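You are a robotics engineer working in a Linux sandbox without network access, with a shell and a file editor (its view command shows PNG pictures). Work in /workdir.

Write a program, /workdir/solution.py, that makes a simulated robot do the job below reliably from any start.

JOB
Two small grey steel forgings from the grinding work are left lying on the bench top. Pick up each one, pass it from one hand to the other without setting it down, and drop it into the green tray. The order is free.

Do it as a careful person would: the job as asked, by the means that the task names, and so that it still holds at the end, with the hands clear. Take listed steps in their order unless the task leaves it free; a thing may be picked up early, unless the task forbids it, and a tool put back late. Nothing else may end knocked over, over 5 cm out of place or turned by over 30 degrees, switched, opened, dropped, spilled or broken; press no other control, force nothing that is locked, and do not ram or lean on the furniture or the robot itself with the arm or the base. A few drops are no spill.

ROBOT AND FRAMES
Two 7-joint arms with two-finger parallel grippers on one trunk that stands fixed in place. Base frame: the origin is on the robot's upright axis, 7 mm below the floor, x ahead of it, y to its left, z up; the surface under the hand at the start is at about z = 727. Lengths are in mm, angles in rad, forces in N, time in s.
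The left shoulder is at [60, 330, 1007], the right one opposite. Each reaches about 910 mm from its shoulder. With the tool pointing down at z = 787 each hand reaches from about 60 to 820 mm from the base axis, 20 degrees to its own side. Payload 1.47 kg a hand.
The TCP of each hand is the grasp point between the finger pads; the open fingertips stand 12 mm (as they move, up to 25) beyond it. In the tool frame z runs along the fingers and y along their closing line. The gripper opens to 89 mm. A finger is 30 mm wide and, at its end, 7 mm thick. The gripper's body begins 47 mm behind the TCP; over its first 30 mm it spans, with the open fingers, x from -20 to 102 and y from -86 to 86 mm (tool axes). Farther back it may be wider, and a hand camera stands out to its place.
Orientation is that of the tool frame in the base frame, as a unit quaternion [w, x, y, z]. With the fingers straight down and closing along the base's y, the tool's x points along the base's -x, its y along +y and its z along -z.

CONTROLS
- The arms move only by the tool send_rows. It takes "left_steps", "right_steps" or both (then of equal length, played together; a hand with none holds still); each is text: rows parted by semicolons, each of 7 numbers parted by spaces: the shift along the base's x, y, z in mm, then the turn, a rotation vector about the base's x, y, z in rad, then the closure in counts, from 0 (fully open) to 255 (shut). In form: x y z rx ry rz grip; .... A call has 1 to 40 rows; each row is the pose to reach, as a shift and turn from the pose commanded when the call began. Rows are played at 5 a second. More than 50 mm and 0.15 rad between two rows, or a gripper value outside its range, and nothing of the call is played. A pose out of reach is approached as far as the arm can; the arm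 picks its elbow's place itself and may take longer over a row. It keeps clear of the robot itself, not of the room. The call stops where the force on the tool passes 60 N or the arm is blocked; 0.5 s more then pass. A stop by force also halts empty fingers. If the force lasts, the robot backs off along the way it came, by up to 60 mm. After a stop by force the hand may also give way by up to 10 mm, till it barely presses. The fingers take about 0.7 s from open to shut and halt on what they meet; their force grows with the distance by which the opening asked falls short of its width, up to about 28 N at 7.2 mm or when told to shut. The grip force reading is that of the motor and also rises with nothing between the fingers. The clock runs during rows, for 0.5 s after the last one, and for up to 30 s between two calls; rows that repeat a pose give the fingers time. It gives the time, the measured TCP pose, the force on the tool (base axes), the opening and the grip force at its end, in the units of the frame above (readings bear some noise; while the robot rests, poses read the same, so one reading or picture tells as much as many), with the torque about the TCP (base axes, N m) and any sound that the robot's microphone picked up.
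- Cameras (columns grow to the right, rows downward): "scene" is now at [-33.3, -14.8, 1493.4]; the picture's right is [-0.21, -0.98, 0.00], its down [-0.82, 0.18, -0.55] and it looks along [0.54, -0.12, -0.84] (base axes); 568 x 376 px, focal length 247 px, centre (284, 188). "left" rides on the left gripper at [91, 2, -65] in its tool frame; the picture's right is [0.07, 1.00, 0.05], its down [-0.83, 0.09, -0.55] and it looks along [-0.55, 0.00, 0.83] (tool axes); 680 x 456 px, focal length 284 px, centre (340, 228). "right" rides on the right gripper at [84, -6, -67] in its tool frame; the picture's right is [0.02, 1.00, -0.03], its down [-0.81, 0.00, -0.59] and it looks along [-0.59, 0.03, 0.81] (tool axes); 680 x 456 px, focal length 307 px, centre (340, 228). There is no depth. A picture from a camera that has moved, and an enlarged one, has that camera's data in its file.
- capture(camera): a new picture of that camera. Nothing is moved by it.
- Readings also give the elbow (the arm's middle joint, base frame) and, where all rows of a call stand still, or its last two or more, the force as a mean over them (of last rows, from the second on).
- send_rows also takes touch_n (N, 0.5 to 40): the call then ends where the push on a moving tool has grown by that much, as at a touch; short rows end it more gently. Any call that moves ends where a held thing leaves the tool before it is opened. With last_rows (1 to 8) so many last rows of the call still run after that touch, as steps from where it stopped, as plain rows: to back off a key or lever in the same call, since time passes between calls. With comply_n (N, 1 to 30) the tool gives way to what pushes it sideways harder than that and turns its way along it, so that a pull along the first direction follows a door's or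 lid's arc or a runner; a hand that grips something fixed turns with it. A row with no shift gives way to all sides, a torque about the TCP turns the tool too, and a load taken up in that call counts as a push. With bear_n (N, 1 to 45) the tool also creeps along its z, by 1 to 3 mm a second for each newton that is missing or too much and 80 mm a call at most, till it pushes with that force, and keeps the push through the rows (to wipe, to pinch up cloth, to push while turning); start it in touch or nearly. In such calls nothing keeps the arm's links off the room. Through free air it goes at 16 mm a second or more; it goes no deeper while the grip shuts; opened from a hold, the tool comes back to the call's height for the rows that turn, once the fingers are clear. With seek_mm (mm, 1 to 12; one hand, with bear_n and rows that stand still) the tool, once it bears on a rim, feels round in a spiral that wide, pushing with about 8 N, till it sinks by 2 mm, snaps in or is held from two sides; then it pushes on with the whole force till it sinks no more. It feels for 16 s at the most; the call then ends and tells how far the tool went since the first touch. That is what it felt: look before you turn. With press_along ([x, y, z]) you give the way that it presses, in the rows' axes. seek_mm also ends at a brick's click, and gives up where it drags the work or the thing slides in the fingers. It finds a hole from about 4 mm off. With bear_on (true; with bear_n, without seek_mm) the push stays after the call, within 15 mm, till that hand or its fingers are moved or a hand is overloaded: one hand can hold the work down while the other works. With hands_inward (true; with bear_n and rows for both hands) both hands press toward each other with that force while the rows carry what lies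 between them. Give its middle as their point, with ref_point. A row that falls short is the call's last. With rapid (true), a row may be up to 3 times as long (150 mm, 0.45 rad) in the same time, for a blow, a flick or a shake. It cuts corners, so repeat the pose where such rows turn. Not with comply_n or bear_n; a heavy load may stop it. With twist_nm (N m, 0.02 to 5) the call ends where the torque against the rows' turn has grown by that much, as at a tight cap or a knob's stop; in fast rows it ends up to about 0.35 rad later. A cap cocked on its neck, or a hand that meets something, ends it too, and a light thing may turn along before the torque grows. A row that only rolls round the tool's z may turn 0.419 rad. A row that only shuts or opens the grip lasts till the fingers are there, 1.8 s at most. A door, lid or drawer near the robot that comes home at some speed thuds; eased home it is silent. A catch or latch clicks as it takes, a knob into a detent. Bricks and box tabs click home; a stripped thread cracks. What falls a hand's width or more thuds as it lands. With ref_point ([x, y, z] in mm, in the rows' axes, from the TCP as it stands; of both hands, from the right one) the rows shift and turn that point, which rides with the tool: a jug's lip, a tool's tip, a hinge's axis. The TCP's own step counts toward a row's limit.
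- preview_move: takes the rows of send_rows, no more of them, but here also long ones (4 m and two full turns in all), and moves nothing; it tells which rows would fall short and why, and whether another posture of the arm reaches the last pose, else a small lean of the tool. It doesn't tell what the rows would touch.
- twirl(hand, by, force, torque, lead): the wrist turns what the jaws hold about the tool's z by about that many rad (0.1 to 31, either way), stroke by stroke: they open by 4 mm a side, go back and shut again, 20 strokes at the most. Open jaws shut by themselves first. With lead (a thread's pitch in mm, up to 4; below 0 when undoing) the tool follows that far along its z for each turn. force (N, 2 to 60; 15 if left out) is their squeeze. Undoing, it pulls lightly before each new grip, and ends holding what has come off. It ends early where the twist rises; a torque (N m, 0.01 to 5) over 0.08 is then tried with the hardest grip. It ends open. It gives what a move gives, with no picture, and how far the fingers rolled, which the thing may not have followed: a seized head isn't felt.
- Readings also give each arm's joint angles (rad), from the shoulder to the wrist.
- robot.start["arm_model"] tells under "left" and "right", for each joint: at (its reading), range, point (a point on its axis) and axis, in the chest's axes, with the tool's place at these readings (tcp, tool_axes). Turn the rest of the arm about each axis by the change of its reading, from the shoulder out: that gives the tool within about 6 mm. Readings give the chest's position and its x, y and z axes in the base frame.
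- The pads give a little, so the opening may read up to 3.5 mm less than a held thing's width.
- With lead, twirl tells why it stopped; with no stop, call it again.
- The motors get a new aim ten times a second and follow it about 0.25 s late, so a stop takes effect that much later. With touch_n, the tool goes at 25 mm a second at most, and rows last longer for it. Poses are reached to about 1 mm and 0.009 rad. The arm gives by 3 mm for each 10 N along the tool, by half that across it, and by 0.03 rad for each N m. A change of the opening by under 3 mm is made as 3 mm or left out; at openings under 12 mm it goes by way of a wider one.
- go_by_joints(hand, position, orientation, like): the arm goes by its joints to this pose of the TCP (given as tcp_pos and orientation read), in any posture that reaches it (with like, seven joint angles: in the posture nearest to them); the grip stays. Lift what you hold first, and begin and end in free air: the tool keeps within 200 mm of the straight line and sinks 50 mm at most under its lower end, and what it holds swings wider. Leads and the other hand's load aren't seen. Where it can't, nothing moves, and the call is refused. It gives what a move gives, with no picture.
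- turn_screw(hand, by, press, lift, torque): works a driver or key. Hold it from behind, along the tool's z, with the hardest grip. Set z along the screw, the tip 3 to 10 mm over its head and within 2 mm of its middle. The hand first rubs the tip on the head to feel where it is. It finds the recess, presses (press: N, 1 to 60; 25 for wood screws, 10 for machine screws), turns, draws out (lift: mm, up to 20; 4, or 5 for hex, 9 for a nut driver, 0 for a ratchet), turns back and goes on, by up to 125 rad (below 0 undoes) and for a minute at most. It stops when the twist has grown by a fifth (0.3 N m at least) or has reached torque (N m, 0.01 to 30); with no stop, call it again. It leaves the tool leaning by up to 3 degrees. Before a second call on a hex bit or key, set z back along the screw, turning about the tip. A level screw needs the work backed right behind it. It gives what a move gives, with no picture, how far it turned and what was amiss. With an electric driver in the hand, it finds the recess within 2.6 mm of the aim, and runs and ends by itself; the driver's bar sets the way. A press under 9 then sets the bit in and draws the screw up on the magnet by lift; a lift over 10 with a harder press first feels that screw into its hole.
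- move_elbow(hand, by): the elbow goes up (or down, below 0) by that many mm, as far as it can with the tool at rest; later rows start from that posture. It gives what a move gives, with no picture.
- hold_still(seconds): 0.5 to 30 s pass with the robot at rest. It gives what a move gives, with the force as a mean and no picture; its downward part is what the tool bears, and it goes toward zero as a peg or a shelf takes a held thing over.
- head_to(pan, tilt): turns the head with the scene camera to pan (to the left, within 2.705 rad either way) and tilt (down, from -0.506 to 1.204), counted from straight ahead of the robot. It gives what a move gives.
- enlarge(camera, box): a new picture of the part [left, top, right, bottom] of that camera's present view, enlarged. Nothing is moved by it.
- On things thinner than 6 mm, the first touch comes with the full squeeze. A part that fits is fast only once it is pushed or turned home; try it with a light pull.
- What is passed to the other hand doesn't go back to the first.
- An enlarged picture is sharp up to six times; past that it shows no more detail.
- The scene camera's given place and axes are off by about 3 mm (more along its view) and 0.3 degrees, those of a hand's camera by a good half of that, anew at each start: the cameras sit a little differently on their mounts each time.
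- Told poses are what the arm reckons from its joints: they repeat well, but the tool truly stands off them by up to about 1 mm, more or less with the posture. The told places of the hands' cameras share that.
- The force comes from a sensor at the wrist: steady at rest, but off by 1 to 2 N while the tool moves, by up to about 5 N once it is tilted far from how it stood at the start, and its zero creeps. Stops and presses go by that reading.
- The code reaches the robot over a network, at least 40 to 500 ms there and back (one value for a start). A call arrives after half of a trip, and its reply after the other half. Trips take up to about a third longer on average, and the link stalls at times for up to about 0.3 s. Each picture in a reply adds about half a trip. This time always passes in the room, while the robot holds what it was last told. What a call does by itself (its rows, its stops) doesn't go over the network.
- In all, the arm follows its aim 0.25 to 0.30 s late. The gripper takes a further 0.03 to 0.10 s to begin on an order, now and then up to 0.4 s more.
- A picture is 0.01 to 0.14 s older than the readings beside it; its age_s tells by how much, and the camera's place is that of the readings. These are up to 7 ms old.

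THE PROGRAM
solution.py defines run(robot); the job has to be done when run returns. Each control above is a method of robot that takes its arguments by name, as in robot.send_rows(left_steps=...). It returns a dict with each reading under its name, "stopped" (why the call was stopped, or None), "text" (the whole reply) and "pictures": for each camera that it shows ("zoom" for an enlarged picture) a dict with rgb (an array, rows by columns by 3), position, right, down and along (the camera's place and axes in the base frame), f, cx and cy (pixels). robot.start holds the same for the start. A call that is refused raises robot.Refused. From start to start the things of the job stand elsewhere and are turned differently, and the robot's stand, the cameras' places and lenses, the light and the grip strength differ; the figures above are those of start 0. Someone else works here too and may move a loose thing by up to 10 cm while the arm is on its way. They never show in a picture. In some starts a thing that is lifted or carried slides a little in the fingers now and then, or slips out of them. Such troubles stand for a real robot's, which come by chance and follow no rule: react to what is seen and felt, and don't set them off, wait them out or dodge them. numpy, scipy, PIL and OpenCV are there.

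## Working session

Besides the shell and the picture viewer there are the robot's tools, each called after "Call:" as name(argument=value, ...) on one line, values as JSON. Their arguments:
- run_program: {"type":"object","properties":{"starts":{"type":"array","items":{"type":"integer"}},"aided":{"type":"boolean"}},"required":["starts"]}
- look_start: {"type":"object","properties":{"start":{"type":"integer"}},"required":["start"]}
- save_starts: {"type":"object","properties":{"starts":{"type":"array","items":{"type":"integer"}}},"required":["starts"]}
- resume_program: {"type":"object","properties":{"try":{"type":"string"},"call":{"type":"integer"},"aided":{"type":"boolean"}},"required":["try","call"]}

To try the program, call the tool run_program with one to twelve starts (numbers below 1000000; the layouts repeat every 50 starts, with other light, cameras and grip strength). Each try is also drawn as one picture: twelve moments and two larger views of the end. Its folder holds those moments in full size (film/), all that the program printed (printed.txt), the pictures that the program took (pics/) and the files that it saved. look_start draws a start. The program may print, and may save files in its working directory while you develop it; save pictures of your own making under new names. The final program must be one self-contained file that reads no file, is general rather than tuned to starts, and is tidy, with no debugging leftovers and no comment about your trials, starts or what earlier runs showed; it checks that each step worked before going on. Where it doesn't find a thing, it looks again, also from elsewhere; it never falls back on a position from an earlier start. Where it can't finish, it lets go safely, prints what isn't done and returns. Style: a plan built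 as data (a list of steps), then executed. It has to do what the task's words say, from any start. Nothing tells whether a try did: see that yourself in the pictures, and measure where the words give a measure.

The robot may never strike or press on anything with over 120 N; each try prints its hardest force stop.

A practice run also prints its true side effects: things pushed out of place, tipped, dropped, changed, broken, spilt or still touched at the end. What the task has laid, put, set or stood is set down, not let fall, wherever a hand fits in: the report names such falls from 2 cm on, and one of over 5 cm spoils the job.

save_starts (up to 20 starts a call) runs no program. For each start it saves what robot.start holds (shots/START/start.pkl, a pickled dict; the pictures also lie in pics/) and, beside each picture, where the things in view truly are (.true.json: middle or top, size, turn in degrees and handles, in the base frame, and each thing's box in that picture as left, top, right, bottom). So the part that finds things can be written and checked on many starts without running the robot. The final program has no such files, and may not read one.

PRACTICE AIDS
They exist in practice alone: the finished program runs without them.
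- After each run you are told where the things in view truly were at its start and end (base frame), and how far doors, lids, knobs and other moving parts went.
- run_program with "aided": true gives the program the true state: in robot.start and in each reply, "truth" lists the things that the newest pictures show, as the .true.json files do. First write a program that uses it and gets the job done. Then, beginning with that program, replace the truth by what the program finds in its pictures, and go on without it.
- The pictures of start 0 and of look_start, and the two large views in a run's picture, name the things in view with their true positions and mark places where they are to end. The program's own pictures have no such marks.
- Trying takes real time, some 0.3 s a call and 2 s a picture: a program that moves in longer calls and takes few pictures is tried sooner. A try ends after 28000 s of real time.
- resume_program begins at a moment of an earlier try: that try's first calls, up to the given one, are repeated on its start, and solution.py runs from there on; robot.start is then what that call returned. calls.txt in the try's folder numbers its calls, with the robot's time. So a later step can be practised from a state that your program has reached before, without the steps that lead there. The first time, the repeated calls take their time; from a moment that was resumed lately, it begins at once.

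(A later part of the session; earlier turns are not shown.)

```bash
cd /workdir && cat dev/main.py
```

```text
"""Pick up two steel forgings, pass each to the other hand, and drop it into the green tray.

The forgings are found by comparing pictures with a drawing of their shape, the tray by its colour
and size. One hand takes a forging by its boss, at a corner of the fingers, so that one of its arms
stands out; the hands meet in a V, and the other takes that arm. PLAN, at the end, lists the steps.
Lengths are in mm, angles in rad, forces in N.
"""
from collections import namedtuple
from itertools import product

import cv2
import numpy as np
from scipy import ndimage
from scipy.spatial import ConvexHull
from scipy.spatial.transform import Rotation


class Setback(Exception):
    """A step did not work."""


# ---------------------------------------------------------------------------- geometry

X, Y, UP = np.eye(3)
SIGNS = (-1, 1)


class Pose(namedtuple("Pose", "p R")):
    """A frame: its origin p and its axes, the columns of R."""

    def at(self, points):
        return np.asarray(points, float) @ self.R.T + self.p

    def local(self, points):
        return (points - self.p) @ self.R

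    def shifted(self, by):
        return Pose(self.p + by, self.R)

    def slid(self, by):
        """Shifted along its own axes."""
        return Pose(self.at(by), self.R)


def turn(x=0.0, y=0.0, z=0.0):
    return Rotation.from_rotvec([x, y, z]).as_matrix()


def unit(v):
    return v / np.linalg.norm(v, axis=-1, keepdims=True)


def apart(a, b):
    """The distance as seen from above."""
    return np.linalg.norm((a - b)[..., :2], axis=-1)


def bearing(v):
    return np.arctan2(v[1], v[0])


def on_level(eye, points, z):
    """Where the lines of sight through these points meet the level z."""
    return eye + (points - eye) * (z - eye[2]) / (points - eye)[..., 2:]


def grid(middle, half, cell):
    steps = cell * np.arange(-round(half / cell), round(half / cell) + 1)
    return middle + steps[None, :, None] * X + steps[:, None, None] * Y


# ---------------------------------------------------------------------------- the things

def forging_solids():
    """The planes round the convex pieces of a forging's body and of its flash.

    In its frame, x runs along its two arms and y along the boss between them.
    """
    angles = np.linspace(0, 2 * np.pi, 20, endpoint=False)
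    ring = np.column_stack([np.sin(angles), np.cos(angles)])

    def arm(end, radius, root, half_width, layers):
        return [(x, y, sign * z) for longer, wider, z in layers for sign in SIGNS
                for x, y in [*(end + ring[::2] * (radius + longer, radius + wider)),
                             *(root + np.outer(SIGNS, (0, half_width + wider)))]]

    thick = ((-21.0, -4.0), 5.5, (-4.0, -2.0), 4.4)
    thin = ((19.8, 4.0), 6.7, (4.0, 2.3), 4.8)
    boss = [(r * x, sign * y, r * z) for x, z in ring for r, y in ((7.6, 12), (6.6, 13)) for sign in SIGNS]
    seam = [np.multiply(signs, corner) for signs in product(SIGNS, repeat=3)
            for corner in ((9.2, 11.5, 0.5), (6.5, 14.1, 0.5))]
    body = [boss, arm(*thick, [(0, 0, 4.3), (-1.2, -1.2, 5.5)]), arm(*thin, [(0, 0, 2.6), (-1.2, -1.2, 3.8)])]
    flash = [seam, arm(*thick, [(0.2, 1.4, 0.5)]), arm(*thin, [(0.8, 1.4, 0.5)])]
    return [[np.unique(np.float32(ConvexHull(piece).equations.round(4)), axis=0) for piece in pieces]
            for pieces in (body, flash)]


BODY, FLASH = forging_solids()

# The ways a forging can lie: on either face, or on either end of its boss.
Lie = namedtuple("Lie", "R height")
LIES = [Lie(turn(y=0.12), 7.5), Lie(turn(y=0.12) @ turn(x=np.pi), 7.5),
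        Lie(turn(x=np.pi / 2), 13.0), Lie(turn(x=-np.pi / 2), 13.0)]

# The ways to pick one up. In the forging's frame: the closing line, its width along that, and the
# handle that is left for the other hand (or its opposite). Along the picking tool's x: where the
# forging's middle sits, and how far the other hand's fingertips come. The lowest cost is tried first.
Grip = namedtuple("Grip", "across width handle seat bite cost")
GRIPS = [Grip(across=(0, 1, 0), width=26.0, handle=(19, 3.5, 0), seat=-9.0, bite=-18.0, cost=0.0),
         Grip(across=(0, 0, 1), width=15.0, handle=(19, 3.5, 0), seat=-8.0, bite=-18.0, cost=0.0),
         Grip(across=(1, 0, 0), width=53.0, handle=(0, 4, 0), seat=-6.0, bite=0.0, cost=0.5)]

TRAY_SIZE = np.array([190.0, 125.0, 28.0])
TRAY_SPOTS = [(-40.0, 0.0, 3.0), (40.0, 0.0, 3.0)]  # on its floor


# ---------------------------------------------------------------------------- vision

Find = namedtuple("Find", "score pose lie")
LIKELY, SURE = 0.62, 0.69  # scores


class View:
    """A picture with its camera."""

    def __init__(self, picture):
        self.logs = np.log(np.float32(picture["rgb"]) + 10)
        self.light = np.percentile(self.logs, 70)  # about the shade of the bench top
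        self.size = np.array(self.logs.shape[1::-1])
        self.eye = np.array(picture["position"], float)
        self.axes = np.array([picture["right"], picture["down"], picture["along"]], float)
        self.f = picture["f"]
        self.centre = np.array([picture["cx"], picture["cy"]]) - 0.5

    def project(self, points):
        local = (points - self.eye) @ self.axes.T
        return self.centre + self.f * local[..., :2] / np.maximum(local[..., 2:], 1.0)

    def plan(self, middle, half, cell):
        """The level of middle as if seen from above: log colours, places, and which of them show."""
        places = grid(middle, half, cell)
        pixels = np.float32(self.project(places))
        shown = ((pixels > 1) & (pixels < self.size - 2)).all(2)
        smooth = blur(self.logs, 0.35 * cell * self.f / np.linalg.norm(middle - self.eye))
        return cv2.remap(smooth, pixels, None, cv2.INTER_LINEAR, borderMode=cv2.BORDER_REPLICATE), places, shown


def blur(image, sigma):
    return cv2.GaussianBlur(np.float32(image), (0, 0), sigma)


def detail(shades, cell, distance):
    """A plan view without its grain and its broad shading; from afar, coarser features are kept."""
    return blur(shades, 0.9 / cell) - blur(shades, np.interp(distance, (200, 1000), (4.5, 7)) / cell)


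def cast(solids, origins, rays):
    """How far rays go till they enter one of the convex solids, and its normal there."""
    origins, rays = np.float32(origins), np.float32(rays)
    depth = np.full((origins + rays).shape[:-1], np.inf)
    normals = np.zeros((*depth.shape, 3))
    for planes in solids:
        rate = rays @ planes[:, :3].T
        rate[rate == 0] = 1e-6
        reach = -(origins @ planes[:, :3].T + planes[:, 3]) / rate
        entries = np.where(rate < 0, reach, -np.inf)
        entry = entries.max(-1)
        hit = entry < np.minimum(depth, np.where(rate < 0, np.inf, reach).min(-1))
        depth[hit], normals[hit] = entry[hit], planes[entries[hit].argmax(-1), :3]
    return depth, normals


def draw_forging(pose, lie, eye, cell, ground):
    """A plan view of a forging as seen from eye, on a ground of that shade, and the cells that count."""
    places = grid(pose.p, 36, cell)
    rays = unit(places - eye)
    body, normals = cast(BODY, pose.local(eye), rays @ pose.R)
    flash, _ = cast(FLASH, pose.local(eye), rays @ pose.R)
    overhead, _ = cast(BODY + FLASH, pose.local(on_level(eye, places, pose.p[2] - lie.height)), UP @ pose.R)
    normals = normals @ pose.R.T
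    mirrored = rays - 2 * (normals * rays).sum(2, keepdims=True) * normals
    steel = 0.44 * mirrored[..., 2] - 0.26  # bright where it mirrors the ceiling
    shadow = ground - 0.84 * blur(overhead < np.inf, 4 / cell)
    shades = np.select([body < flash, flash < np.inf], [steel, -0.6], shadow)
    near = ndimage.distance_transform_edt(np.minimum(body, flash) == np.inf) * cell < 6
    return detail(shades, cell, np.linalg.norm(pose.p - eye)), near


def correlate(picture, drawing, mask):
    """The correlation of a drawing with the picture round each cell; faint patterns count less."""
    def mean(image, weights):
        return cv2.filter2D(image, -1, np.float32(weights / mask.sum()))

    drawing = mask * (drawing - drawing[mask].mean()) / drawing[mask].std()
    return mean(picture, drawing) / np.sqrt(mean(picture**2, mask) - mean(picture, mask) ** 2 + 0.04**2)


def match_forging(view, place, radius, lies, yaws, cell, count=1):
    """The best matches for a forging that lies within a radius of place, on its level."""
    top, chosen, tried = -1.0, 0, []
    for lie in lies:
        middle = place + lie.height * UP
        logs, places, shown = view.plan(middle, radius + 40, cell)
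        picture = detail(logs.mean(2), cell, np.linalg.norm(middle - view.eye)) * shown
        ground = np.clip(np.median(logs) - view.light, -1, 0)
        for yaw in yaws:
            R = turn(z=yaw) @ lie.R
            scores = correlate(picture, *draw_forging(Pose(middle, R), lie, view.eye, cell, ground))
            top, chosen = np.maximum(top, scores), np.where(scores > top, len(tried), chosen)
            tried.append((places, R, lie))
    top[apart(places, place) > radius] = -1
    finds = []
    for _ in range(count):
        peak = np.unravel_index(top.argmax(), top.shape)
        places, R, lie = tried[chosen[peak]]
        finds.append(Find(top[peak], Pose(places[peak], R), lie))
        top[apart(places, places[peak]) < 28] = -1
    return finds


def refine(view, find):
    """The best match close to a rough one, on any face and either way round."""
    def closer(find, lies, turns, cell):
        foot = find.pose.p - find.lie.height * UP
        return match_forging(view, foot, 10, lies, bearing(find.pose.R[:, 0]) + turns, cell)[0]

    turns = np.linspace(-0.42, 0.42, 5)
    find = closer(find, LIES, np.r_[turns, turns + np.pi], 1.3)
    return closer(find, [find.lie], turns / 4, 0.9)


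def spot_forgings(view, place, radius):
    """The things within a radius of place that are likely to be forgings, best first."""
    rough = match_forging(view, place, radius, LIES, np.linspace(0, 2 * np.pi, 21, endpoint=False), 1.3, count=8)
    finds = []
    for find in sorted((refine(view, find) for find in rough), key=lambda find: -find.score):
        if find.score >= LIKELY and all(apart(find.pose.p, other.pose.p) > 20 for other in finds):
            finds.append(find)
    return finds


def triangulate(eyes, points):
    """Where two lines of sight meet, and by how much they miss each other."""
    rays = unit(np.subtract(points, eyes))
    lengths = np.linalg.lstsq(rays.T * (1, -1), eyes[1] - eyes[0], rcond=None)[0]
    ends = eyes + rays * lengths[:, None]
    return ends.mean(0), np.linalg.norm(ends[0] - ends[1])


def tint(logs):
    """How much greener than red, and than blue, colours are."""
    return logs[..., 1:2] - logs[..., ::2]


def bench_tint(view, place):
    """The tint that a camera gives to the grey bench top."""
    logs, _, shown = view.plan(place, 300, 5)
    return np.median(tint(logs)[shown], axis=0)


def bare_room(view, neutral, place):
    """Places on the bench, and how far it is bare round each."""
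    cell = 4
    logs, places, shown = view.plan(place, 300, cell)
    shades = logs.mean(2)
    bare = shown & (np.abs(tint(logs) - neutral).max(2) < 0.1) & (np.abs(shades - np.median(shades)) < 0.3)
    return places, ndimage.distance_transform_edt(ndimage.median_filter(bare, 3)) * cell


def spot_tray(view, neutral, place, half):
    """The pose of the green tray that stands around place, or None. It may be partly hidden."""
    cell = 2.5
    rim = place + TRAY_SIZE[2] * UP
    logs, places, shown = view.plan(rim, half, cell)
    greenness, shades = (tint(logs) - neutral).min(2), logs.mean(2)
    green = ndimage.binary_fill_holes(shown & (greenness > 0.06))
    other = shown & ~green & (greenness < 0.03) & (shades > np.median(shades) - 0.5)
    votes = np.float32(green) - other
    corners = TRAY_SIZE * list(product((-0.5, 0.5), (-0.5, 0.5), (0, 1)))
    best, tray = 0.3, None
    for yaw in np.linspace(0, np.pi, 60, endpoint=False):
        outline = (on_level(view.eye, Pose(place, turn(z=yaw)).at(corners), rim[2]) - rim)[:, :2] / cell
        shape = cv2.fillConvexPoly(np.zeros((121, 121)), cv2.convexHull(np.int32(outline + 60.5)), 1)
        scores = blur(cv2.filter2D(votes, -1, shape / shape.sum(), borderType=cv2.BORDER_CONSTANT), 2)
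        peak = np.unravel_index(scores.argmax(), scores.shape)
        if scores[peak] > best:
            best, tray = scores[peak], Pose(places[peak] - rim + place, turn(z=yaw))
    return tray


# ---------------------------------------------------------------------------- the robot

SIDE = {"left": 1, "right": -1}
OTHER = {"left": "right", "right": "left"}
SHOULDER = {hand: np.array([60.0, 330.0 * side, 1007.0]) for hand, side in SIDE.items()}
ELBOW_UP = [-0.25, -0.35, 0.0, 2.5, 0.0, 0.67, 0.0]
CAMERA_PLACE, CAMERA_AIM = np.array([88.0, 0.0, -67.0]), np.array([-0.565, 0.0, 0.825])  # about, in the tool
OPEN, SHUT = 88.7, 0.0
THINNEST = 4.0  # shut fingers that read less are empty


def tool_axes(heading=0.0, tilt=0.0):
    """Fingers down and camera toward the heading, then the fingertips swung that way by tilt."""
    return turn(z=heading) @ turn(y=-tilt) @ turn(x=np.pi)


def fingertip(opening):
    """How far the fingertips stand beyond the TCP; they swing on an arc."""
    return np.sqrt(55.0**2 - (opening / 2 - 8.9) ** 2) - 30.0


def in_reach(hand, pose):
    """Whether the wrist, 247 behind the TCP and 76 off the tool's axis, is within the arm's length."""
    shoulder = pose.local(SHOULDER[hand])
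    return np.hypot(np.hypot(*shoulder[:2]) - 76, shoulder[2] + 247) < 635


PARKED = {hand: Pose(np.array([430.0, 430.0 * side, 960.0]), tool_axes(0.25 * side, 0.3))
          for hand, side in SIDE.items()}


class Rig:
    """The robot's controls in terms of poses and openings."""

    def __init__(self, robot):
        self.robot = robot
        self.readings = robot.start
        self.aim = {hand: self.pose(hand) for hand in SIDE}
        self.opening = {hand: OPEN for hand in SIDE}

    def pose(self, hand):
        return Pose(np.array(self.readings[f"{hand}_tcp_pos"], float),
                    Rotation.from_quat(np.roll(self.readings[f"{hand}_orientation"], -1)).as_matrix())

    def width(self, hand):
        return self.readings[f"{hand}_gripper_width"]

    def holds(self, hand):
        return self.opening[hand] == SHUT and self.width(hand) > THINNEST

    def rows(self, hand, goals, step=40.0):
        """The rows that lead through the goals on straight lines."""
        start = last = self.aim[hand]
        closure = round(255 * (1 - self.opening[hand] / OPEN))
        rows = []
        for goal in goals:
            shift, swing = goal.p - last.p, Rotation.from_matrix(goal.R @ last.R.T).as_rotvec()
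            count = int(max(np.linalg.norm(shift) / step, np.linalg.norm(swing) / 0.125)) + 1
            for share in np.arange(1, count + 1) / count:
                turned = Rotation.from_matrix(turn(*share * swing) @ last.R @ start.R.T).as_rotvec()
< truncated lines 352-400 >
...       self.aim[hand] = goal

    def view(self, camera):
        return View(self.robot.capture(camera=camera)["pictures"][camera])

    def zoom(self, scene, place):
        """The scene camera's view of the bench round a place, enlarged."""
        half = 0.16 * scene.f * scene.size / scene.size[1]
        middle = np.clip(scene.project(place), half, scene.size - half)
        box = [int(value) for value in (*(middle - half), *(middle + half))]
        return View(self.robot.enlarge(camera="scene", box=box)["pictures"]["zoom"])


# ---------------------------------------------------------------------------- the job

ROUGH_BENCH_Z = 727.0  # as the job tells it; serves only till the bench has been touched
CLEAR = 130.0  # at this height over the bench a hand passes over everything on it
BENCH_MIDDLE = (560, 0)
HEAD_AIMS = [(0.0, 0.9), (-0.4, 1.0), (0.4, 1.0)]
ZOOM_PLACES = [(760, 60), (430, -200), (430, 200), (740, -330), (740, 450)]
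SWEEP_PLACES = list(product((780, 580, 380), (130, -130, 390)))

Grasp = namedtuple("Grasp", "cost hand grip pose handle")


class Job:
    """The steps of the plan, and what is known between them."""

    def __init__(self, robot):
        self.robot = robot
        self.rig = Rig(robot)
        self.bench_z = ROUGH_BENCH_Z
        self.touches = []  # heights of what the forgings lay on
        self.neutral = {camera: bench_tint(View(picture), self.on_bench(BENCH_MIDDLE))
                        for camera, picture in robot.start["pictures"].items()}
        self.scene = self.tray = self.meeting = None
        self.delivered = []  # where the forgings lie that were passed and dropped into the tray
        self.tried = []  # place and grip of each attempt to pick one up
        self.forging = self.grasp = self.last_seen = None
        self.passed = False

    def on_bench(self, place):
        return np.array([place[0], place[1], self.bench_z])

    def in_tray(self, point):
        return (np.abs(self.tray.local(point)[:2]) < TRAY_SIZE[:2] / 2).all()

    def park(self, hand):
        self.rig.rise(hand, self.bench_z + CLEAR)
        self.rig.park(hand)

    def look_down(self, hand, place, aside=0.0, distance=190.0):
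        """A picture from a hand's camera, from over a place or as near to that as the arm gets."""
        self.park(OTHER[hand])
        tilt = np.interp(apart(place, SHOULDER[hand]), (300, 520), (0.1, 0.6))
        pose = Pose(self.on_bench(place), tool_axes(bearing(place - SHOULDER[hand]), tilt))
        pose = pose.slid(aside * Y - CAMERA_PLACE - distance * CAMERA_AIM)
        while not in_reach(hand, pose):
            pose = pose.shifted(10 * unit(SHOULDER[hand] - pose.p))
        self.rig.move(hand, pose, opening=OPEN, slack=100.0)
        return self.rig.view(hand)

    # -- finding things

    def clear_hands(self):
        for hand in SIDE:
            self.park(hand)

    def find_tray(self):
        for pan, tilt in HEAD_AIMS:
            self.robot.head_to(pan=pan, tilt=tilt)
            self.scene = self.rig.view("scene")
            self.tray = spot_tray(self.scene, self.neutral["scene"], self.on_bench(BENCH_MIDDLE), 520)
            if self.tray:
                return
        raise Setback("the green tray is not to be seen")

    def places_to_look(self):
        """Where a forging may be: where it was last, where the scene camera sees one, then everywhere."""
        if self.last_seen is not None:
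            yield self.on_bench(self.last_seen)
        for place in map(self.on_bench, ZOOM_PLACES):
            self.clear_hands()
            for find in spot_forgings(self.rig.zoom(self.scene, place), place, 330):
                if self.is_wanted(find):
                    yield self.on_bench(find.pose.p)
        yield from map(self.on_bench, SWEEP_PLACES)

    def tries_at(self, find):
        return [grip for place, grip in self.tried if apart(place, find.pose.p) < 15]

    def is_wanted(self, find):
        near = min(apart(find.pose.p, shoulder) for shoulder in SHOULDER.values()) < 930
        return near and not self.in_tray(find.pose.p) and len(self.tries_at(find)) < 4

    def inspect(self, place):
        """The forging nearest to a place, located from two sides by a hand's camera, or None."""
        hand = "left" if place[1] > 0 else "right"
        eyes, points = [], []
        for aside in (-35, 35, -35, 35):
            view = self.look_down(hand, place, aside)
            finds = [find for find in spot_forgings(view, place, 180) if self.is_wanted(find)]
            if not finds:
                return None
            find = min(finds, key=lambda find: apart(find.pose.p, place))
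            eyes.append(view.eye)
            points.append(find.pose.p)
            if len(eyes) > 1 and apart(*eyes[-2:]) > 45 and apart(find.pose.p, place) < 25:
                middle, miss = triangulate(eyes[-2:], points[-2:])
                if find.score >= SURE and miss < 3 and -25 < middle[2] - self.bench_z < 60:
                    return find._replace(pose=Pose(middle, find.pose.R))
            place = self.on_bench(find.pose.p)
        return None

    def find_forging(self):
        for place in self.places_to_look():
            self.forging = self.inspect(place)
            if self.forging:
                self.last_seen = self.forging.pose.p
                return
        raise Setback("no forging is to be seen on the bench")

    # -- picking up

    def grasps(self):
        """The ways to take the forging, each with the least tilt of the tool that reaches it."""
        _, part, lie = self.forging
        for hand, grip, sign in product(SIDE, GRIPS, SIGNS):
            across = part.R @ grip.across
            handle = part.R @ grip.handle
            if max(abs(across[2]), abs(unit(handle)[2])) > 0.5:
                continue
            for tilt in np.arange(0.1, 0.96, 0.025):
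                # The fingers' lower corner, at x = -15, stays 1 above what the forging lies on.
                depth = (lie.height - 1 - (grip.seat + 15) * np.sin(tilt)) / np.cos(tilt)
                seat = np.array([grip.seat, 0, fingertip(grip.width) - depth])
                pose = Pose(part.p, tool_axes(bearing(across) + sign * np.pi / 2, tilt)).slid(-seat)
                if in_reach(hand, pose) and pose.R[:2, 0] @ (part.p - SHOULDER[hand])[:2] >= 0:
                    goes_back = self.passed and hand != self.grasp.hand
                    cost = (tilt + apart(part.p, SHOULDER[hand]) / 5000 + grip.cost
                            + self.tries_at(self.forging).count(grip) + 2 * goes_back)
                    lever = handle @ pose.R
                    yield Grasp(cost, hand, grip, pose, -np.sign(lever[0]) * lever * (1, 0, 1))
                    break

    def reach_for_forging(self):
        for grasp in sorted(self.grasps(), key=lambda grasp: grasp.cost):
            over = grasp.pose.shifted(80 * UP)
            self.park(OTHER[grasp.hand])
            if self.rig.can_move(grasp.hand, over, grasp.pose):
                break
        else:
            self.tried.append((self.forging.pose.p, None))
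            raise Setback("the forging is out of reach")
        self.grasp = grasp
        play = 9 if self.tries_at(self.forging) else 15
        self.rig.move(grasp.hand, over, grasp.pose.shifted(40 * UP), opening=grasp.grip.width + play)
        now = refine(self.rig.view(grasp.hand), self.forging)
        if now.score < LIKELY or apart(now.pose.p, self.forging.pose.p) > 6:
            raise Setback("the forging is no longer where it was")

    def pick_up(self):
        rig, (_, hand, grip, pose, _) = self.rig, self.grasp
        self.tried.append((self.forging.pose.p, grip))
        if not rig.press(hand, pose.p - 14 * UP - rig.aim[hand].p):
            raise Setback("the fingers found nothing under the forging")
        floor = rig.pose(hand).at([-15, 0, fingertip(rig.opening[hand])])[2]
        higher = floor - (self.forging.pose.p[2] - self.forging.lie.height)
        if higher > 7:
            raise Setback("something is in the fingers' way")
        self.touches.append(floor)
        self.bench_z = min(self.touches)
        rig.move(hand, pose.shifted(higher * UP))
        rig.set_fingers(hand, SHUT)
        if abs(rig.width(hand) - grip.width) > 3.5:
            rig.set_fingers(hand, min(OPEN, max(rig.width(hand), grip.width) + 9))
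            raise Setback("the fingers did not close squarely on the forging")
        self.carry(hand, pose.shifted(70 * UP))

    def carry(self, hand, *goals, **options):
        try:
            self.rig.move(hand, *goals, **options)
        finally:
            self.last_seen = self.rig.pose(hand).at([0, 0, 25])
        if not self.rig.holds(hand):
            raise Setback(f"the forging slipped out of the {hand} hand")

    # -- passing

    def hold_out(self):
        """Carries the forging over a bare place that both hands reach, away from the tray."""
        _, giver, _, pose, _ = self.grasp
        places, room = bare_room(self.scene, self.neutral["scene"], self.on_bench(BENCH_MIDDLE))
        to_tray = apart(places, self.tray.p)
        merit = np.minimum(room, 70) + np.minimum(to_tray, 220) - 0.1 * (apart(places, pose.p) + to_tray)
        between = apart(places, self.on_bench(BENCH_MIDDLE)) < 150
        self.meeting = places[between][merit[between].argmax()]
        offered = Pose(self.meeting + 110 * UP, tool_axes(SIDE[giver] * np.pi / 2, -np.pi / 4))
        offered = offered.slid(-pose.local(self.forging.pose.p))
        self.carry(giver, Pose(offered.p, tool_axes(0, 0.35)), offered)

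    def take_over(self):
        """The other hand shuts on the handle, at right angles to the first."""
        rig, (_, giver, grip, pose, handle) = self.rig, self.grasp
        taker, offered = OTHER[giver], rig.aim[giver]
        level = Pose(offered.at([grip.bite - 25, 0, pose.local(self.forging.pose.p)[2]]),
                     turn(x=SIDE[giver] * np.pi / 4) @ tool_axes())
        slanted = level.shifted(handle[2] * offered.R[:, 2])
        rig.move(taker, slanted.slid([0, 0, -60]), opening=50)
        if not rig.holds(giver):
            raise Setback(f"the forging slipped out of the {giver} hand")
        rig.move(taker, slanted, step=15)
        rig.set_fingers(taker, SHUT)
        if rig.holds(taker) and handle[2] < -4:
            # A handle that slants wedges the fingers: swing it into line with them and take it anew.
            # The arms give, so the stroke has to go well past that line.
            rig.press(taker, offered.R @ ([-np.linalg.norm(handle), 0, 20] - handle), force=16.0)
            if rig.holds(giver):
                rig.move(taker, level, step=8, slack=np.inf)
                rig.set_fingers(taker, 26)
                rig.set_fingers(taker, SHUT)
        if not rig.holds(taker):
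            raise Setback(f"the {taker} hand missed the forging")

    def let_go(self):
        rig, giver = self.rig, self.grasp.hand
        rig.set_fingers(giver, self.grasp.grip.width + 25)
        self.passed = True
        rig.move(giver, rig.aim[giver].slid([30, 0, -70]))
        if not rig.holds(OTHER[giver]):
            raise Setback("the forging fell as it was passed")
        self.park(giver)

    # -- dropping

    def release_pose(self, hand):
        """The forging slants, so that it lands flat, its lower end just over the tray's emptier half."""
        def merit(spot):
            return min((apart(spot, other) for other in self.delivered), default=-apart(spot, self.meeting))

        spot = max(self.tray.at(TRAY_SPOTS), key=merit)
        return Pose(spot + 40 * UP, self.rig.aim[hand].R).slid([0, 0, -17])

    def carry_to_tray(self):
        hand = OTHER[self.grasp.hand]
        self.tray = Pose(self.on_bench(self.tray.p), self.tray.R)
        for _ in range(4):
            self.carry(hand, self.release_pose(hand).shifted(70 * UP))
            tray = spot_tray(self.rig.view(hand), self.neutral[hand], self.tray.p, 240)
            if tray:
                self.tray = tray
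                if apart(self.release_pose(hand).p, self.rig.aim[hand].p) < 25:
                    return
            else:
                self.find_tray()
        raise Setback("the tray is not under the hand")

    def drop(self):
        rig, hand = self.rig, OTHER[self.grasp.hand]
        self.carry(hand, self.release_pose(hand).shifted(30 * UP))
        rig.press(hand, -30 * UP, force=3.0)
        rig.set_fingers(hand, 32)
        rig.move(hand, rig.aim[hand].slid([0, 0, -30]))
        rig.rise(hand, self.bench_z + CLEAR)

    def check_tray(self):
        hand = OTHER[self.grasp.hand]
        view = self.look_down(hand, self.tray.p, distance=240)
        self.tray = spot_tray(view, self.neutral[hand], self.tray.p, 240) or self.tray
        inside = [find.pose.p for find in spot_forgings(view, self.tray.p, 105) if self.in_tray(find.pose.p)]
        if len(inside) <= len(self.delivered):
            raise Setback("the forging is not to be seen in the tray")
        self.delivered, self.last_seen, self.passed = inside, None, False

    # -- after a setback

    def back_out(self):
        """Parts the hands, sets down what one of them holds, and leaves both clear of the bench."""
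        rig = self.rig
        hands = [OTHER[self.grasp.hand], self.grasp.hand] if self.grasp else list(SIDE)
        if np.linalg.norm(rig.aim["left"].p - rig.aim["right"].p) < 100:
            free = next(hand for hand in hands if rig.holds(OTHER[hand]) or not rig.holds(hand))
            rig.set_fingers(free, 70)
            rig.move(free, rig.aim[free].slid([0, 0, -70]), slack=25.0)
        for hand in sorted(hands, key=rig.holds):
            if rig.holds(hand):
                place = self.forging.pose.p if self.meeting is None else self.meeting
                rig.rise(hand, self.bench_z + 100)
                rig.move(hand, Pose(self.on_bench(place) + 100 * UP, rig.aim[hand].R if self.passed else tool_axes()))
                rig.press(hand, -100 * UP)
                rig.set_fingers(hand, rig.width(hand) + 12)
            self.park(hand)


# ---------------------------------------------------------------------------- the plan

ONE_FORGING = [Job.clear_hands, Job.find_tray, Job.find_forging, Job.reach_for_forging, Job.pick_up,
               Job.hold_out, Job.take_over, Job.let_go, Job.carry_to_tray, Job.drop, Job.check_tray]

PLAN = [("pass the first forging and drop it into the green tray", ONE_FORGING),
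        ("pass the second forging and drop it into the green tray", ONE_FORGING),
        ("take the hands clear", [Job.clear_hands])]
ATTEMPTS = 6


def run(robot):
    job = Job(robot)
    for goal, steps in PLAN:
        for _ in range(ATTEMPTS):
            try:
                for step in steps:
                    step(job)
                break
            except (Setback, robot.Refused) as setback:
                print(f"Setback: {setback}")
                job.back_out()
        else:
            print(f"Not done: {goal}")
```

```bash
cd /workdir && cat dev/debug.py dev/brief.py dev/ed.py dev/pics.py dev/util.py; ls runs
```

```text
# ======================= development logging
import builtins, time as _time, traceback
np.set_printoptions(precision=1, suppress=True, linewidth=220)
_log = open('log.txt', 'w')
def _p(*a): builtins.print(*a, file=_log, flush=True)
def print(*a):
    builtins.print(*[str(x)[:160] for x in a]); _p('PRINT', *a)
class _Spy:
    def __init__(s, r): s._r = r; s.start = r.start; s.Refused = r.Refused; s.n = 0; s.last = r.start; s.truth = r.start.get('truth', [])
    def __getattr__(s, name):
        f = getattr(s._r, name)
        def g(**kw):
            r = f(**kw); s.n += 1
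            if 'left_tcp_pos' in r and name != 'preview_move':
                s.last = r
                h = kw.get('hand') or ('left' if 'left_steps' in kw else 'right')
                _p('  #%d' % s.n, r['time'], name, h, np.array(r[h + '_tcp_pos']), 'w', r['left_gripper_width'], r['right_gripper_width'], 'F', r[h + '_force'], (r['stopped'] or '')[:150],
                   [(k, r[k]) for k in r if k not in s.start and 'allow' not in k and 'mean' not in k] or '')
            else: _p('  #%d' % s.n, name, kw.get('camera', ''), r['text'][:150] if name == 'preview_move' else '')
            if r.get('truth'):
                s.truth = r['truth']; out = []
                for t in s.truth:
                    if 'forging' in t['name']:
                        for h in ('left', 'right'):
                            l = Pose(np.array(s.last[h + '_tcp_pos']), Rotation.from_quat(np.roll(s.last[h + '_orientation'], -1)).as_matrix()).local(np.array(t['centre']))
                            if np.linalg.norm(l) < 50: out.append('in %s %s' % (h, l))
                T = sorted((t['name'][:5], list(t['centre']), t.get('yaw'), t.get('tilt')) for t in s.truth if 'forging' in t['name'] or 'green tray' in t['name'])
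                new = [t for t in T if t not in s.__dict__.setdefault('seen', [])]; s.seen += new
                if out or new: _p('        T', *out, *new)
            return r
        return g
def _wrap(name):
    f = globals()[name]
    def g(*a, **k):
        t = _time.process_time(); r = f(*a, **k)
        def d(x):
            if isinstance(x, Find): return '%.2f%s %s %d' % (x.score, 'FfSs'[[l is x.lie for l in LIES].index(True)], x.pose.p, np.degrees(bearing(x.pose.R[:, 0])))
            if isinstance(x, Pose): return '%s %d' % (x.p, np.degrees(bearing(x.R[:, 0])))
            if isinstance(x, list): return '; '.join(map(d, x))
            return str(x)
        if name == 'refine': _ref.append('%.2f' % r.score)
        if name != 'refine' or traceback.extract_stack()[-2].name == 'reach_for_forging':
            _p('     ', name, '%.1fs' % (_time.process_time() - t), d(r), ' '.join(_ref) if name == 'spot_forgings' else ''); _ref.clear()
        return r
    globals()[name] = g
_ref = []
for _n in ('spot_forgings', 'spot_tray', 'triangulate', 'refine'): _wrap(_n)
HOOKS = {}
def _step(f):
    def g(job):
        _p(f.__name__)
        if f.__name__ in HOOKS: HOOKS[f.__name__](job)
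        r = f(job)
        if f.__name__ == 'reach_for_forging': _p('      grasp', job.grasp.hand, job.grasp.grip.width, 'tilt %.2f' % np.arccos(-job.grasp.pose.R[2, 2]), 'seat', job.grasp.pose.local(job.forging.pose.p), 'handle', job.grasp.handle)
        if f.__name__ == 'pick_up': _p('      floor %.1f stereo %.1f' % (job.touches[-1], job.forging.pose.p[2] - job.forging.lie.height))
        if f.__name__ == 'hold_out': _p('      meeting', job.meeting)
        return r
    g.__name__ = f.__name__
    return g
ONE_FORGING[:] = [_step(f) for f in ONE_FORGING]
Job.back_out = _step(Job.back_out)
_run = run
def run(robot):
    _run(_Spy(robot))
import sys,re,numpy as np
for d in sys.argv[1:]:
    out=[]; step=''
    for l in open(d+'/log.txt'):
        l=l.rstrip()
        if l and not l.startswith(' ') and not l.startswith('PRINT'):
            step=l
            if l=='find_forging': out.append('\n   ')
        if l.startswith('PRINT'): out.append('\n   !! '+step+' '+l[6:170])
        m=re.match(r' +(spot_forgings|refine) \S+ (.*)',l)
        if m: out.append(('T' if step=='check_tray' else 'r' if m[1]=='refine' else '')+'('+' '.join(x[1:] for x in re.findall(r'0\.\d\d[FfSs]',m[2]))+')')
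        m=re.match(r' +grasp (\w)\w+ (\S+) tilt (\S+)',l)
        if m: out.append('%s%d t%s'%(m[1].upper(),float(m[2]),m[3]))
        m=re.match(r' +floor (\S+) stereo (\S+)',l)
        if m: out.append('dz%.1f'%(float(m[1])-float(m[2])))
        m=re.match(r'  #\d+ \S+ send_rows (\w+) .* w (\S+) (\S+) F (\[.*?\])',l)
        if m:
            if step=='take_over':
                w=float(m[2 if m[1]=='left' else 3]); F=np.linalg.norm(eval(m[4]))
                if w<20 or F>3: out.append('w%.1f/%dN'%(w,F))
        m=re.findall(r'in (\w)\w+ \[(.*?)\]',l)
        if m and step in('hold_out','carry_to_tray') and not out[-1].startswith(step[0]+'['): out.append(step[0]+'['+' '.join('%.0f'%float(x) for x in m[0][1].split())+']')
    print(d.split('/')[-1],*out)
def edit(*pairs, path='/workdir/dev/main.py'):
    s=open(path).read()
    for a,b in pairs:
        assert s.count(a)==1,(s.count(a),a)
        s=s.replace(a,b)
    open(path,'w').write(s)
import re,glob,ast,numpy as np
def pictures(d):
    """yields step, png, truth forgings (latest known), tray, bench z"""
    P=sorted(glob.glob(d+'/pics/*.png'))[3:]; i=0; step=''; F=[]; tray=None
    L=open(d+'/log.txt').read()
    zt=float(re.search(r'floor (\S+)',L)[1])
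    allT=[ast.literal_eval(x) for x in re.findall(r"\('(?:rocke|green)'.*?\)",L)]
    F=[np.array(t[1]) for t in allT if t[0]=='rocke' and t[1][2]<zt+18]
    for l in L.split('\n'):
        if l and l[0]!=' ' and not l.startswith('PRINT'): step=l
        if re.match(r'  #\d+ (capture|enlarge)',l):
            yield step,P[i],F,[np.array(t[1]) for t in allT if t[0]=='green'][0],zt; i+=1
import json,cv2,numpy as np
def load(path):
    path=path.replace('.png','')
    d=json.load(open(path+'.json'))
    for k in ('position','right','down','along'): d[k]=np.array(d[k])
    d['rgb']=cv2.imread(path+'.png')[:,:,::-1].copy()
    return d
003_start0
004_start0
005_start0
006_start1
006_start2
006_start3
006_start4
006_start5
006_start6
007_start10
007_start11
007_start12
007_start13
007_start14
007_start15
007_start16
007_start18
007_start7
007_start9
008_start4
008_start9
009_start19
010_start20
010_start21
010_start22
010_start23
010_start24
010_start25
011_start26
011_start27
011_start28
011_start29
011_start70
011_start75
```

```bash
cd /workdir && sed -n 345,410p dev/main.py
```

```text
        rows = []
        for goal in goals:
            shift, swing = goal.p - last.p, Rotation.from_matrix(goal.R @ last.R.T).as_rotvec()
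            count = int(max(np.linalg.norm(shift) / step, np.linalg.norm(swing) / 0.125)) + 1
            for share in np.arange(1, count + 1) / count:
                turned = Rotation.from_matrix(turn(*share * swing) @ last.R @ start.R.T).as_rotvec()
                row = [*(last.p + share * shift - start.p), *turned]
                rows.append(" ".join(f"{value:.4f}" for value in row) + f" {closure}")
            last = goal
        return {f"{hand}_steps": "; ".join(rows)}

    def can_move(self, hand, *goals):
        return "fall short" not in self.robot.preview_move(**self.rows(hand, goals))["text"]

    def send(self, hand, goals, step, slack, **options):
        """Moves through the goals, and tells why if the hand did not get there."""
        self.readings = self.robot.send_rows(**self.rows(hand, goals, step), **options)
        short = np.linalg.norm(self.pose(hand).p - goals[-1].p) > slack
        trouble = self.readings["stopped"] or ("it fell short" if short else None)
        self.aim[hand] = self.pose(hand) if trouble else goals[-1]
        return trouble

    def move(self, hand, *goals, opening=None, step=40.0, slack=5.0):
        if opening is not None:
            self.opening[hand] = opening
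        trouble = self.send(hand, goals, step, slack)
        if trouble:
            raise Setback(f"the {hand} hand stopped: {trouble}")

    def set_fingers(self, hand, opening):
        self.move(hand, self.aim[hand], opening=opening, slack=np.inf)

    def press(self, hand, by, force=4.0):
        """Shifts slowly till it meets that force, and tells whether it did."""
        start = self.aim[hand]
        met = self.send(hand, [start.shifted(by)], max(3.0, np.linalg.norm(by) / 39), np.inf, touch_n=force)
        self.aim[hand] = start.shifted((self.aim[hand].p - start.p) @ unit(by) * unit(by))
        return bool(met)

    def rise(self, hand, z):
        """Goes straight up, if the hand is lower than z."""
        if self.aim[hand].p[2] < z:
            self.move(hand, self.aim[hand].shifted((z - self.aim[hand].p[2]) * UP), slack=25.0)

    def park(self, hand):
        """Takes a hand that is in free air out of the way, and out of the scene camera's view."""
        goal = PARKED[hand]
        if self.aim[hand] is not goal:
            self.readings = self.robot.go_by_joints(
                hand=hand, position=goal.p.tolist(), like=ELBOW_UP,
                orientation=np.roll(Rotation.from_matrix(goal.R).as_quat(), 1).tolist())
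            self.aim[hand] = self.pose(hand)
            if np.linalg.norm(self.aim[hand].p - goal.p) > 5:
                raise Setback(f"the {hand} hand did not get out of the way")
            self.aim[hand] = goal

    def view(self, camera):
        return View(self.robot.capture(camera=camera)["pictures"][camera])

    def zoom(self, scene, place):
        """The scene camera's view of the bench round a place, enlarged."""
        half = 0.16 * scene.f * scene.size / scene.size[1]
        middle = np.clip(scene.project(place), half, scene.size - half)
        box = [int(value) for value in (*(middle - half), *(middle + half))]
        return View(self.robot.enlarge(camera="scene", box=box)["pictures"]["zoom"])
```

```bash
cd /workdir && for s in 27 29 75; do echo == $s; grep -n -B22 -A4 "fell short" runs/011_start$s/log.txt | cut -c1-260 | head -40; done
```

```text
== 27
109-        T in left [-9.3  0.2 20.8] ('rocke', [692.0, 3.0, 823.0], 91.0, 71)
110-      meeting [692.   4. 713.]
111-take_over
112-  #49 138.4 send_rows right [691.1 -55.8 895. ] w 25.9 51.5 F [0.0, 0.0, -0.2]  
113-        T in left [-9.4 -0.5 19.7] ('rocke', [692.0, 4.0, 823.0], 91.0, 71)
114-  #50 140.1 send_rows right [692.2 -14.  852.8] w 25.9 51.5 F [0.8, -0.6, 0.4]  
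115-        T in left [-9.9 -0.3 20.4] in right [-0.2  9.  33.1]
116-  #51 141.9 send_rows right [691.9 -14.5 852.6] w 25.9 16.9 F [0.6, -0.4, 0.1]  
117-        T in left [-9.4 -0.4 20.2] in right [ 0.1  7.6 34.1] ('rocke', [692.0, 4.0, 823.0], 91.0, 70)
118-  #52 145.1 send_rows right [690.7 -26.8 841.9] w 25.9 11.2 F [-1.7, 0.3, 1.1] stopped in row 10 (right hand): the force on the tool changed by as much as was asked; the commanded pose now lies on the row's line, as far along as  [('stopped in row 10 (righ
119-        T in left [-9.8 -0.6 21.2] in right [-0.6 -0.6 37.3] ('rocke', [690.0, 0.0, 816.0], 91.0, 44)
120-  #53 146.5 send_rows right [692.2 -24.4 844. ] w 25.9 11.2 F [-1.8, -3.5, 0.0]  
121-        T in left [-10.4   0.2  21.1] in right [-0.2 -0.3 37.1] ('rocke', [692.0, 2.0, 818.0], 90.0, 44)
122-  #54 148.2 send_rows right [692.1 -24.1 844. ] w 25.9 26.3 F [0.4, 0.2, -0.1]  
123-        T in left [-10.2   0.4  20.9] in right [-2.   3.4 36.1] ('rocke', [690.0, -1.0, 816.0], 91.0, 44)
124-  #55 149.6 send_rows right [692.4 -25.7 842.3] w 25.9 11.2 F [1.9, -2.1, -0.4]  
125-        T in left [-10.3  -0.6  21.4] in right [-2.3 -0.5 36.1] ('rocke', [690.0, 0.0, 817.0], 91.0, 44)
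126-let_go
127-  #56 151.2 send_rows left [689.8  21.1 823.7] w 51.1 11.2 F [0.1, -0.1, -0.1]  
128-        T in left [-9.6  0.2 17.4] in right [-1.9 -0.3 36.4] ('rocke', [690.0, 2.0, 818.0], 91.0, 44)
129-  #57 152.7 send_rows left [689.1  92.  852.6] w 51.1 11.2 F [-0.1, -0.2, 0.0]  
130-        T in right [-1.9 -0.2 36.2]
131:PRINT Setback: the left hand stopped: it fell short
132-back_out
133-  #58 155.3 go_by_joints left [430.  429.8 960.1] w 51.1 11.2 F [0.0, -0.1, 0.1]  
134-        T in right [-1.9 -0.8 36.5]
135-  #59 157.5 send_rows right [692.4   2.6 812.5] w 51.1 11.2 F [0.5, 0.3, -1.0]  
== 29
37-        T in right [-10.8  -0.3  19.4] ('rocke', [413.0, 25.0, 831.0], -87.0, 71)
38-      meeting [412.   24.  720.1]
39-take_over
40-  #18 54.1 send_rows left [411.6  84.5 902.2] w 50.0 26.0 F [0.5, -0.1, -0.1]  
41-        T in right [-10.7   0.4  19.6] ('rocke', [412.0, 25.0, 831.0], -87.0, 71)
42-  #19 55.9 send_rows left [411.7  42.3 859.2] w 50.0 26.0 F [0.1, 0.1, 0.1]  
43-        T in left [ 0.3 -7.7 32.2] in right [-10.7   0.4  19.6]
44-  #20 57.3 send_rows left [411.8  43.1 859.4] w 14.8 26.0 F [0.6, 2.7, 0.5]  
45-        T in left [ 0.2 -7.  34.3] in right [-10.2   0.4  20. ] ('rocke', [412.0, 24.0, 830.0], -88.0, 65)
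46-  #21 60.2 send_rows left [411.6  53.7 851.1] w 11.2 26.0 F [0.6, 1.8, 0.8] stopped in row 10 (left hand): the force on the tool changed by as much as was asked; the commanded pose now lies on the row's line, as far along as t [('stopped in row 10 (left han
47-        T in left [ 0.5 -0.7 35.2] in right [-10.4  -0.5  21.1] ('rocke', [412.0, 29.0, 826.0], -90.0, 44)
48-  #22 61.2 send_rows left [411.8  50.8 852.2] w 11.2 26.0 F [1.1, 5.5, 0.3]  
49-        T in left [ 0.2  0.  35.4] in right [-10.4   0.1  20.1] ('rocke', [412.0, 26.0, 827.0], -90.0, 45)
50-  #23 62.4 send_rows left [411.9  47.8 854.2] w 26.0 26.0 F [0.2, 0.1, 0.1]  
51-        T in left [-0.9 -6.7 33.2] in right [-10.7   0.3  20.4] ('rocke', [411.0, 29.0, 826.0], -90.0, 45)
52-  #24 63.8 send_rows left [412.2  50.6 851.9] w 11.2 26.0 F [2.1, 3.5, 0.4]  
53-        T in left [-0.3 -0.7 34.3] in right [-9.7 -0.3 20.6] ('rocke', [412.0, 27.0, 827.0], -90.0, 45)
54-let_go
55-  #25 66.0 send_rows right [411.6   5.1 835. ] w 11.2 51.2 F [0.3, 0.2, -0.2]  
56-        T in left [-0.5 -0.1 34. ] in right [-9.9  0.6 16.8] ('rocke', [411.0, 24.0, 830.0], -90.0, 45)
57-  #26 67.1 send_rows right [411.1 -63.8 861.3] w 11.2 51.2 F [0.2, 0.5, -0.1]  
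58-        T in left [-0.5 -0.  33.9]
59:PRINT Setback: the right hand stopped: it fell short
60-back_out
61-  #27 69.6 go_by_joints right [ 429.8 -430.6  960.3] w 11.2 51.2 F [-0.2, 0.0, -0.3]  
62-        T in left [-0.5 -0.5 34.3] ('rocke', [411.0, 24.0, 829.0], -90.0, 45)
63-  #28 70.8 send_rows left [412.   23.7 819.7] w 11.2 51.2 F [0.4, 0.2, -0.6]  
== 75
37-        T in right [-10.9  -0.5  18.9] ('rocke', [532.0, 73.0, 822.0], -90.0, 66)
38-      meeting [532.   72.  710.4]
39-take_over
40-  #18 54.4 send_rows left [531.8 134.6 891.4] w 50.0 26.0 F [-0.2, 0.5, 0.3]  
41-        T in right [-11.1   0.2  19.6]
42-  #19 56.9 send_rows left [532.2  91.1 848.9] w 50.0 26.0 F [-0.3, 0.5, 0.2]  
43-        T in left [-0.2 -6.4 31.8] in right [-11.1   0.3  19.6]
44-  #20 58.4 send_rows left [532.2  90.8 848.8] w 16.4 26.0 F [0.0, 0.0, 0.2]  
45-        T in left [-0.3 -6.3 31.6] in right [-11.5   0.3  19.5]
46-  #21 61.1 send_rows left [531.7 100.6 840.2] w 11.2 26.0 F [-1.7, 0.2, 2.4] stopped in row 9 (left hand): the force on the tool changed by as much as was asked; the commanded pose now lies on the row's line, as far along as th [('stopped in row 9 (left han
47-        T in left [-0.5 -0.9 35.2] in right [-11.7   0.2  20.6] ('rocke', [531.0, 76.0, 815.0], -91.0, 45)
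48-  #22 62.0 send_rows left [532.1  99.6 842.6] w 11.2 26.0 F [-1.0, 3.6, 0.2]  
49-        T in left [-0.2 -0.1 34.8] in right [-12.1  -0.2  20. ] ('rocke', [532.0, 75.0, 818.0], -91.0, 45)
50-  #23 63.2 send_rows left [532.2  96.6 844. ] w 26.4 26.0 F [-0.3, 0.3, 0.0]  
51-        T in left [-2.3 -6.7 34.4] in right [-12.   -0.1  20.3] ('rocke', [530.0, 77.0, 815.0], -91.0, 45)
52-  #24 64.5 send_rows left [533.1  99.1 842. ] w 11.2 26.0 F [1.5, 3.3, 0.1]  
53-        T in left [-2.2  0.1 34. ] in right [-12.1   0.4  19.9] ('rocke', [531.0, 75.0, 818.0], -91.0, 45)
54-let_go
55-  #25 66.3 send_rows right [531.4  52.6 823.4] w 11.2 51.2 F [-0.1, 0.0, 0.0]  
56-        T in left [-1.5 -0.4 34.7] in right [-10.6   0.5  16.8] ('rocke', [531.0, 72.0, 819.0], -91.0, 45)
57-  #26 67.4 send_rows right [529.5 -16.9 849.1] w 11.2 51.2 F [-0.2, 0.2, 0.1]  
58-        T in left [-1.4 -0.2 34.7]
59:PRINT Setback: the right hand stopped: it fell short
60-back_out
61-  #27 69.8 go_by_joints right [ 429.8 -430.5  960.1] w 11.2 51.2 F [0.2, 0.1, -0.2]  
62-        T in left [-2.3 -0.4 34.6] ('rocke', [530.0, 72.0, 819.0], -91.0, 45)
63-  #28 70.9 send_rows left [532.1  72.1 810.3] w 11.2 51.2 F [-0.1, 0.3, -0.4]  
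```

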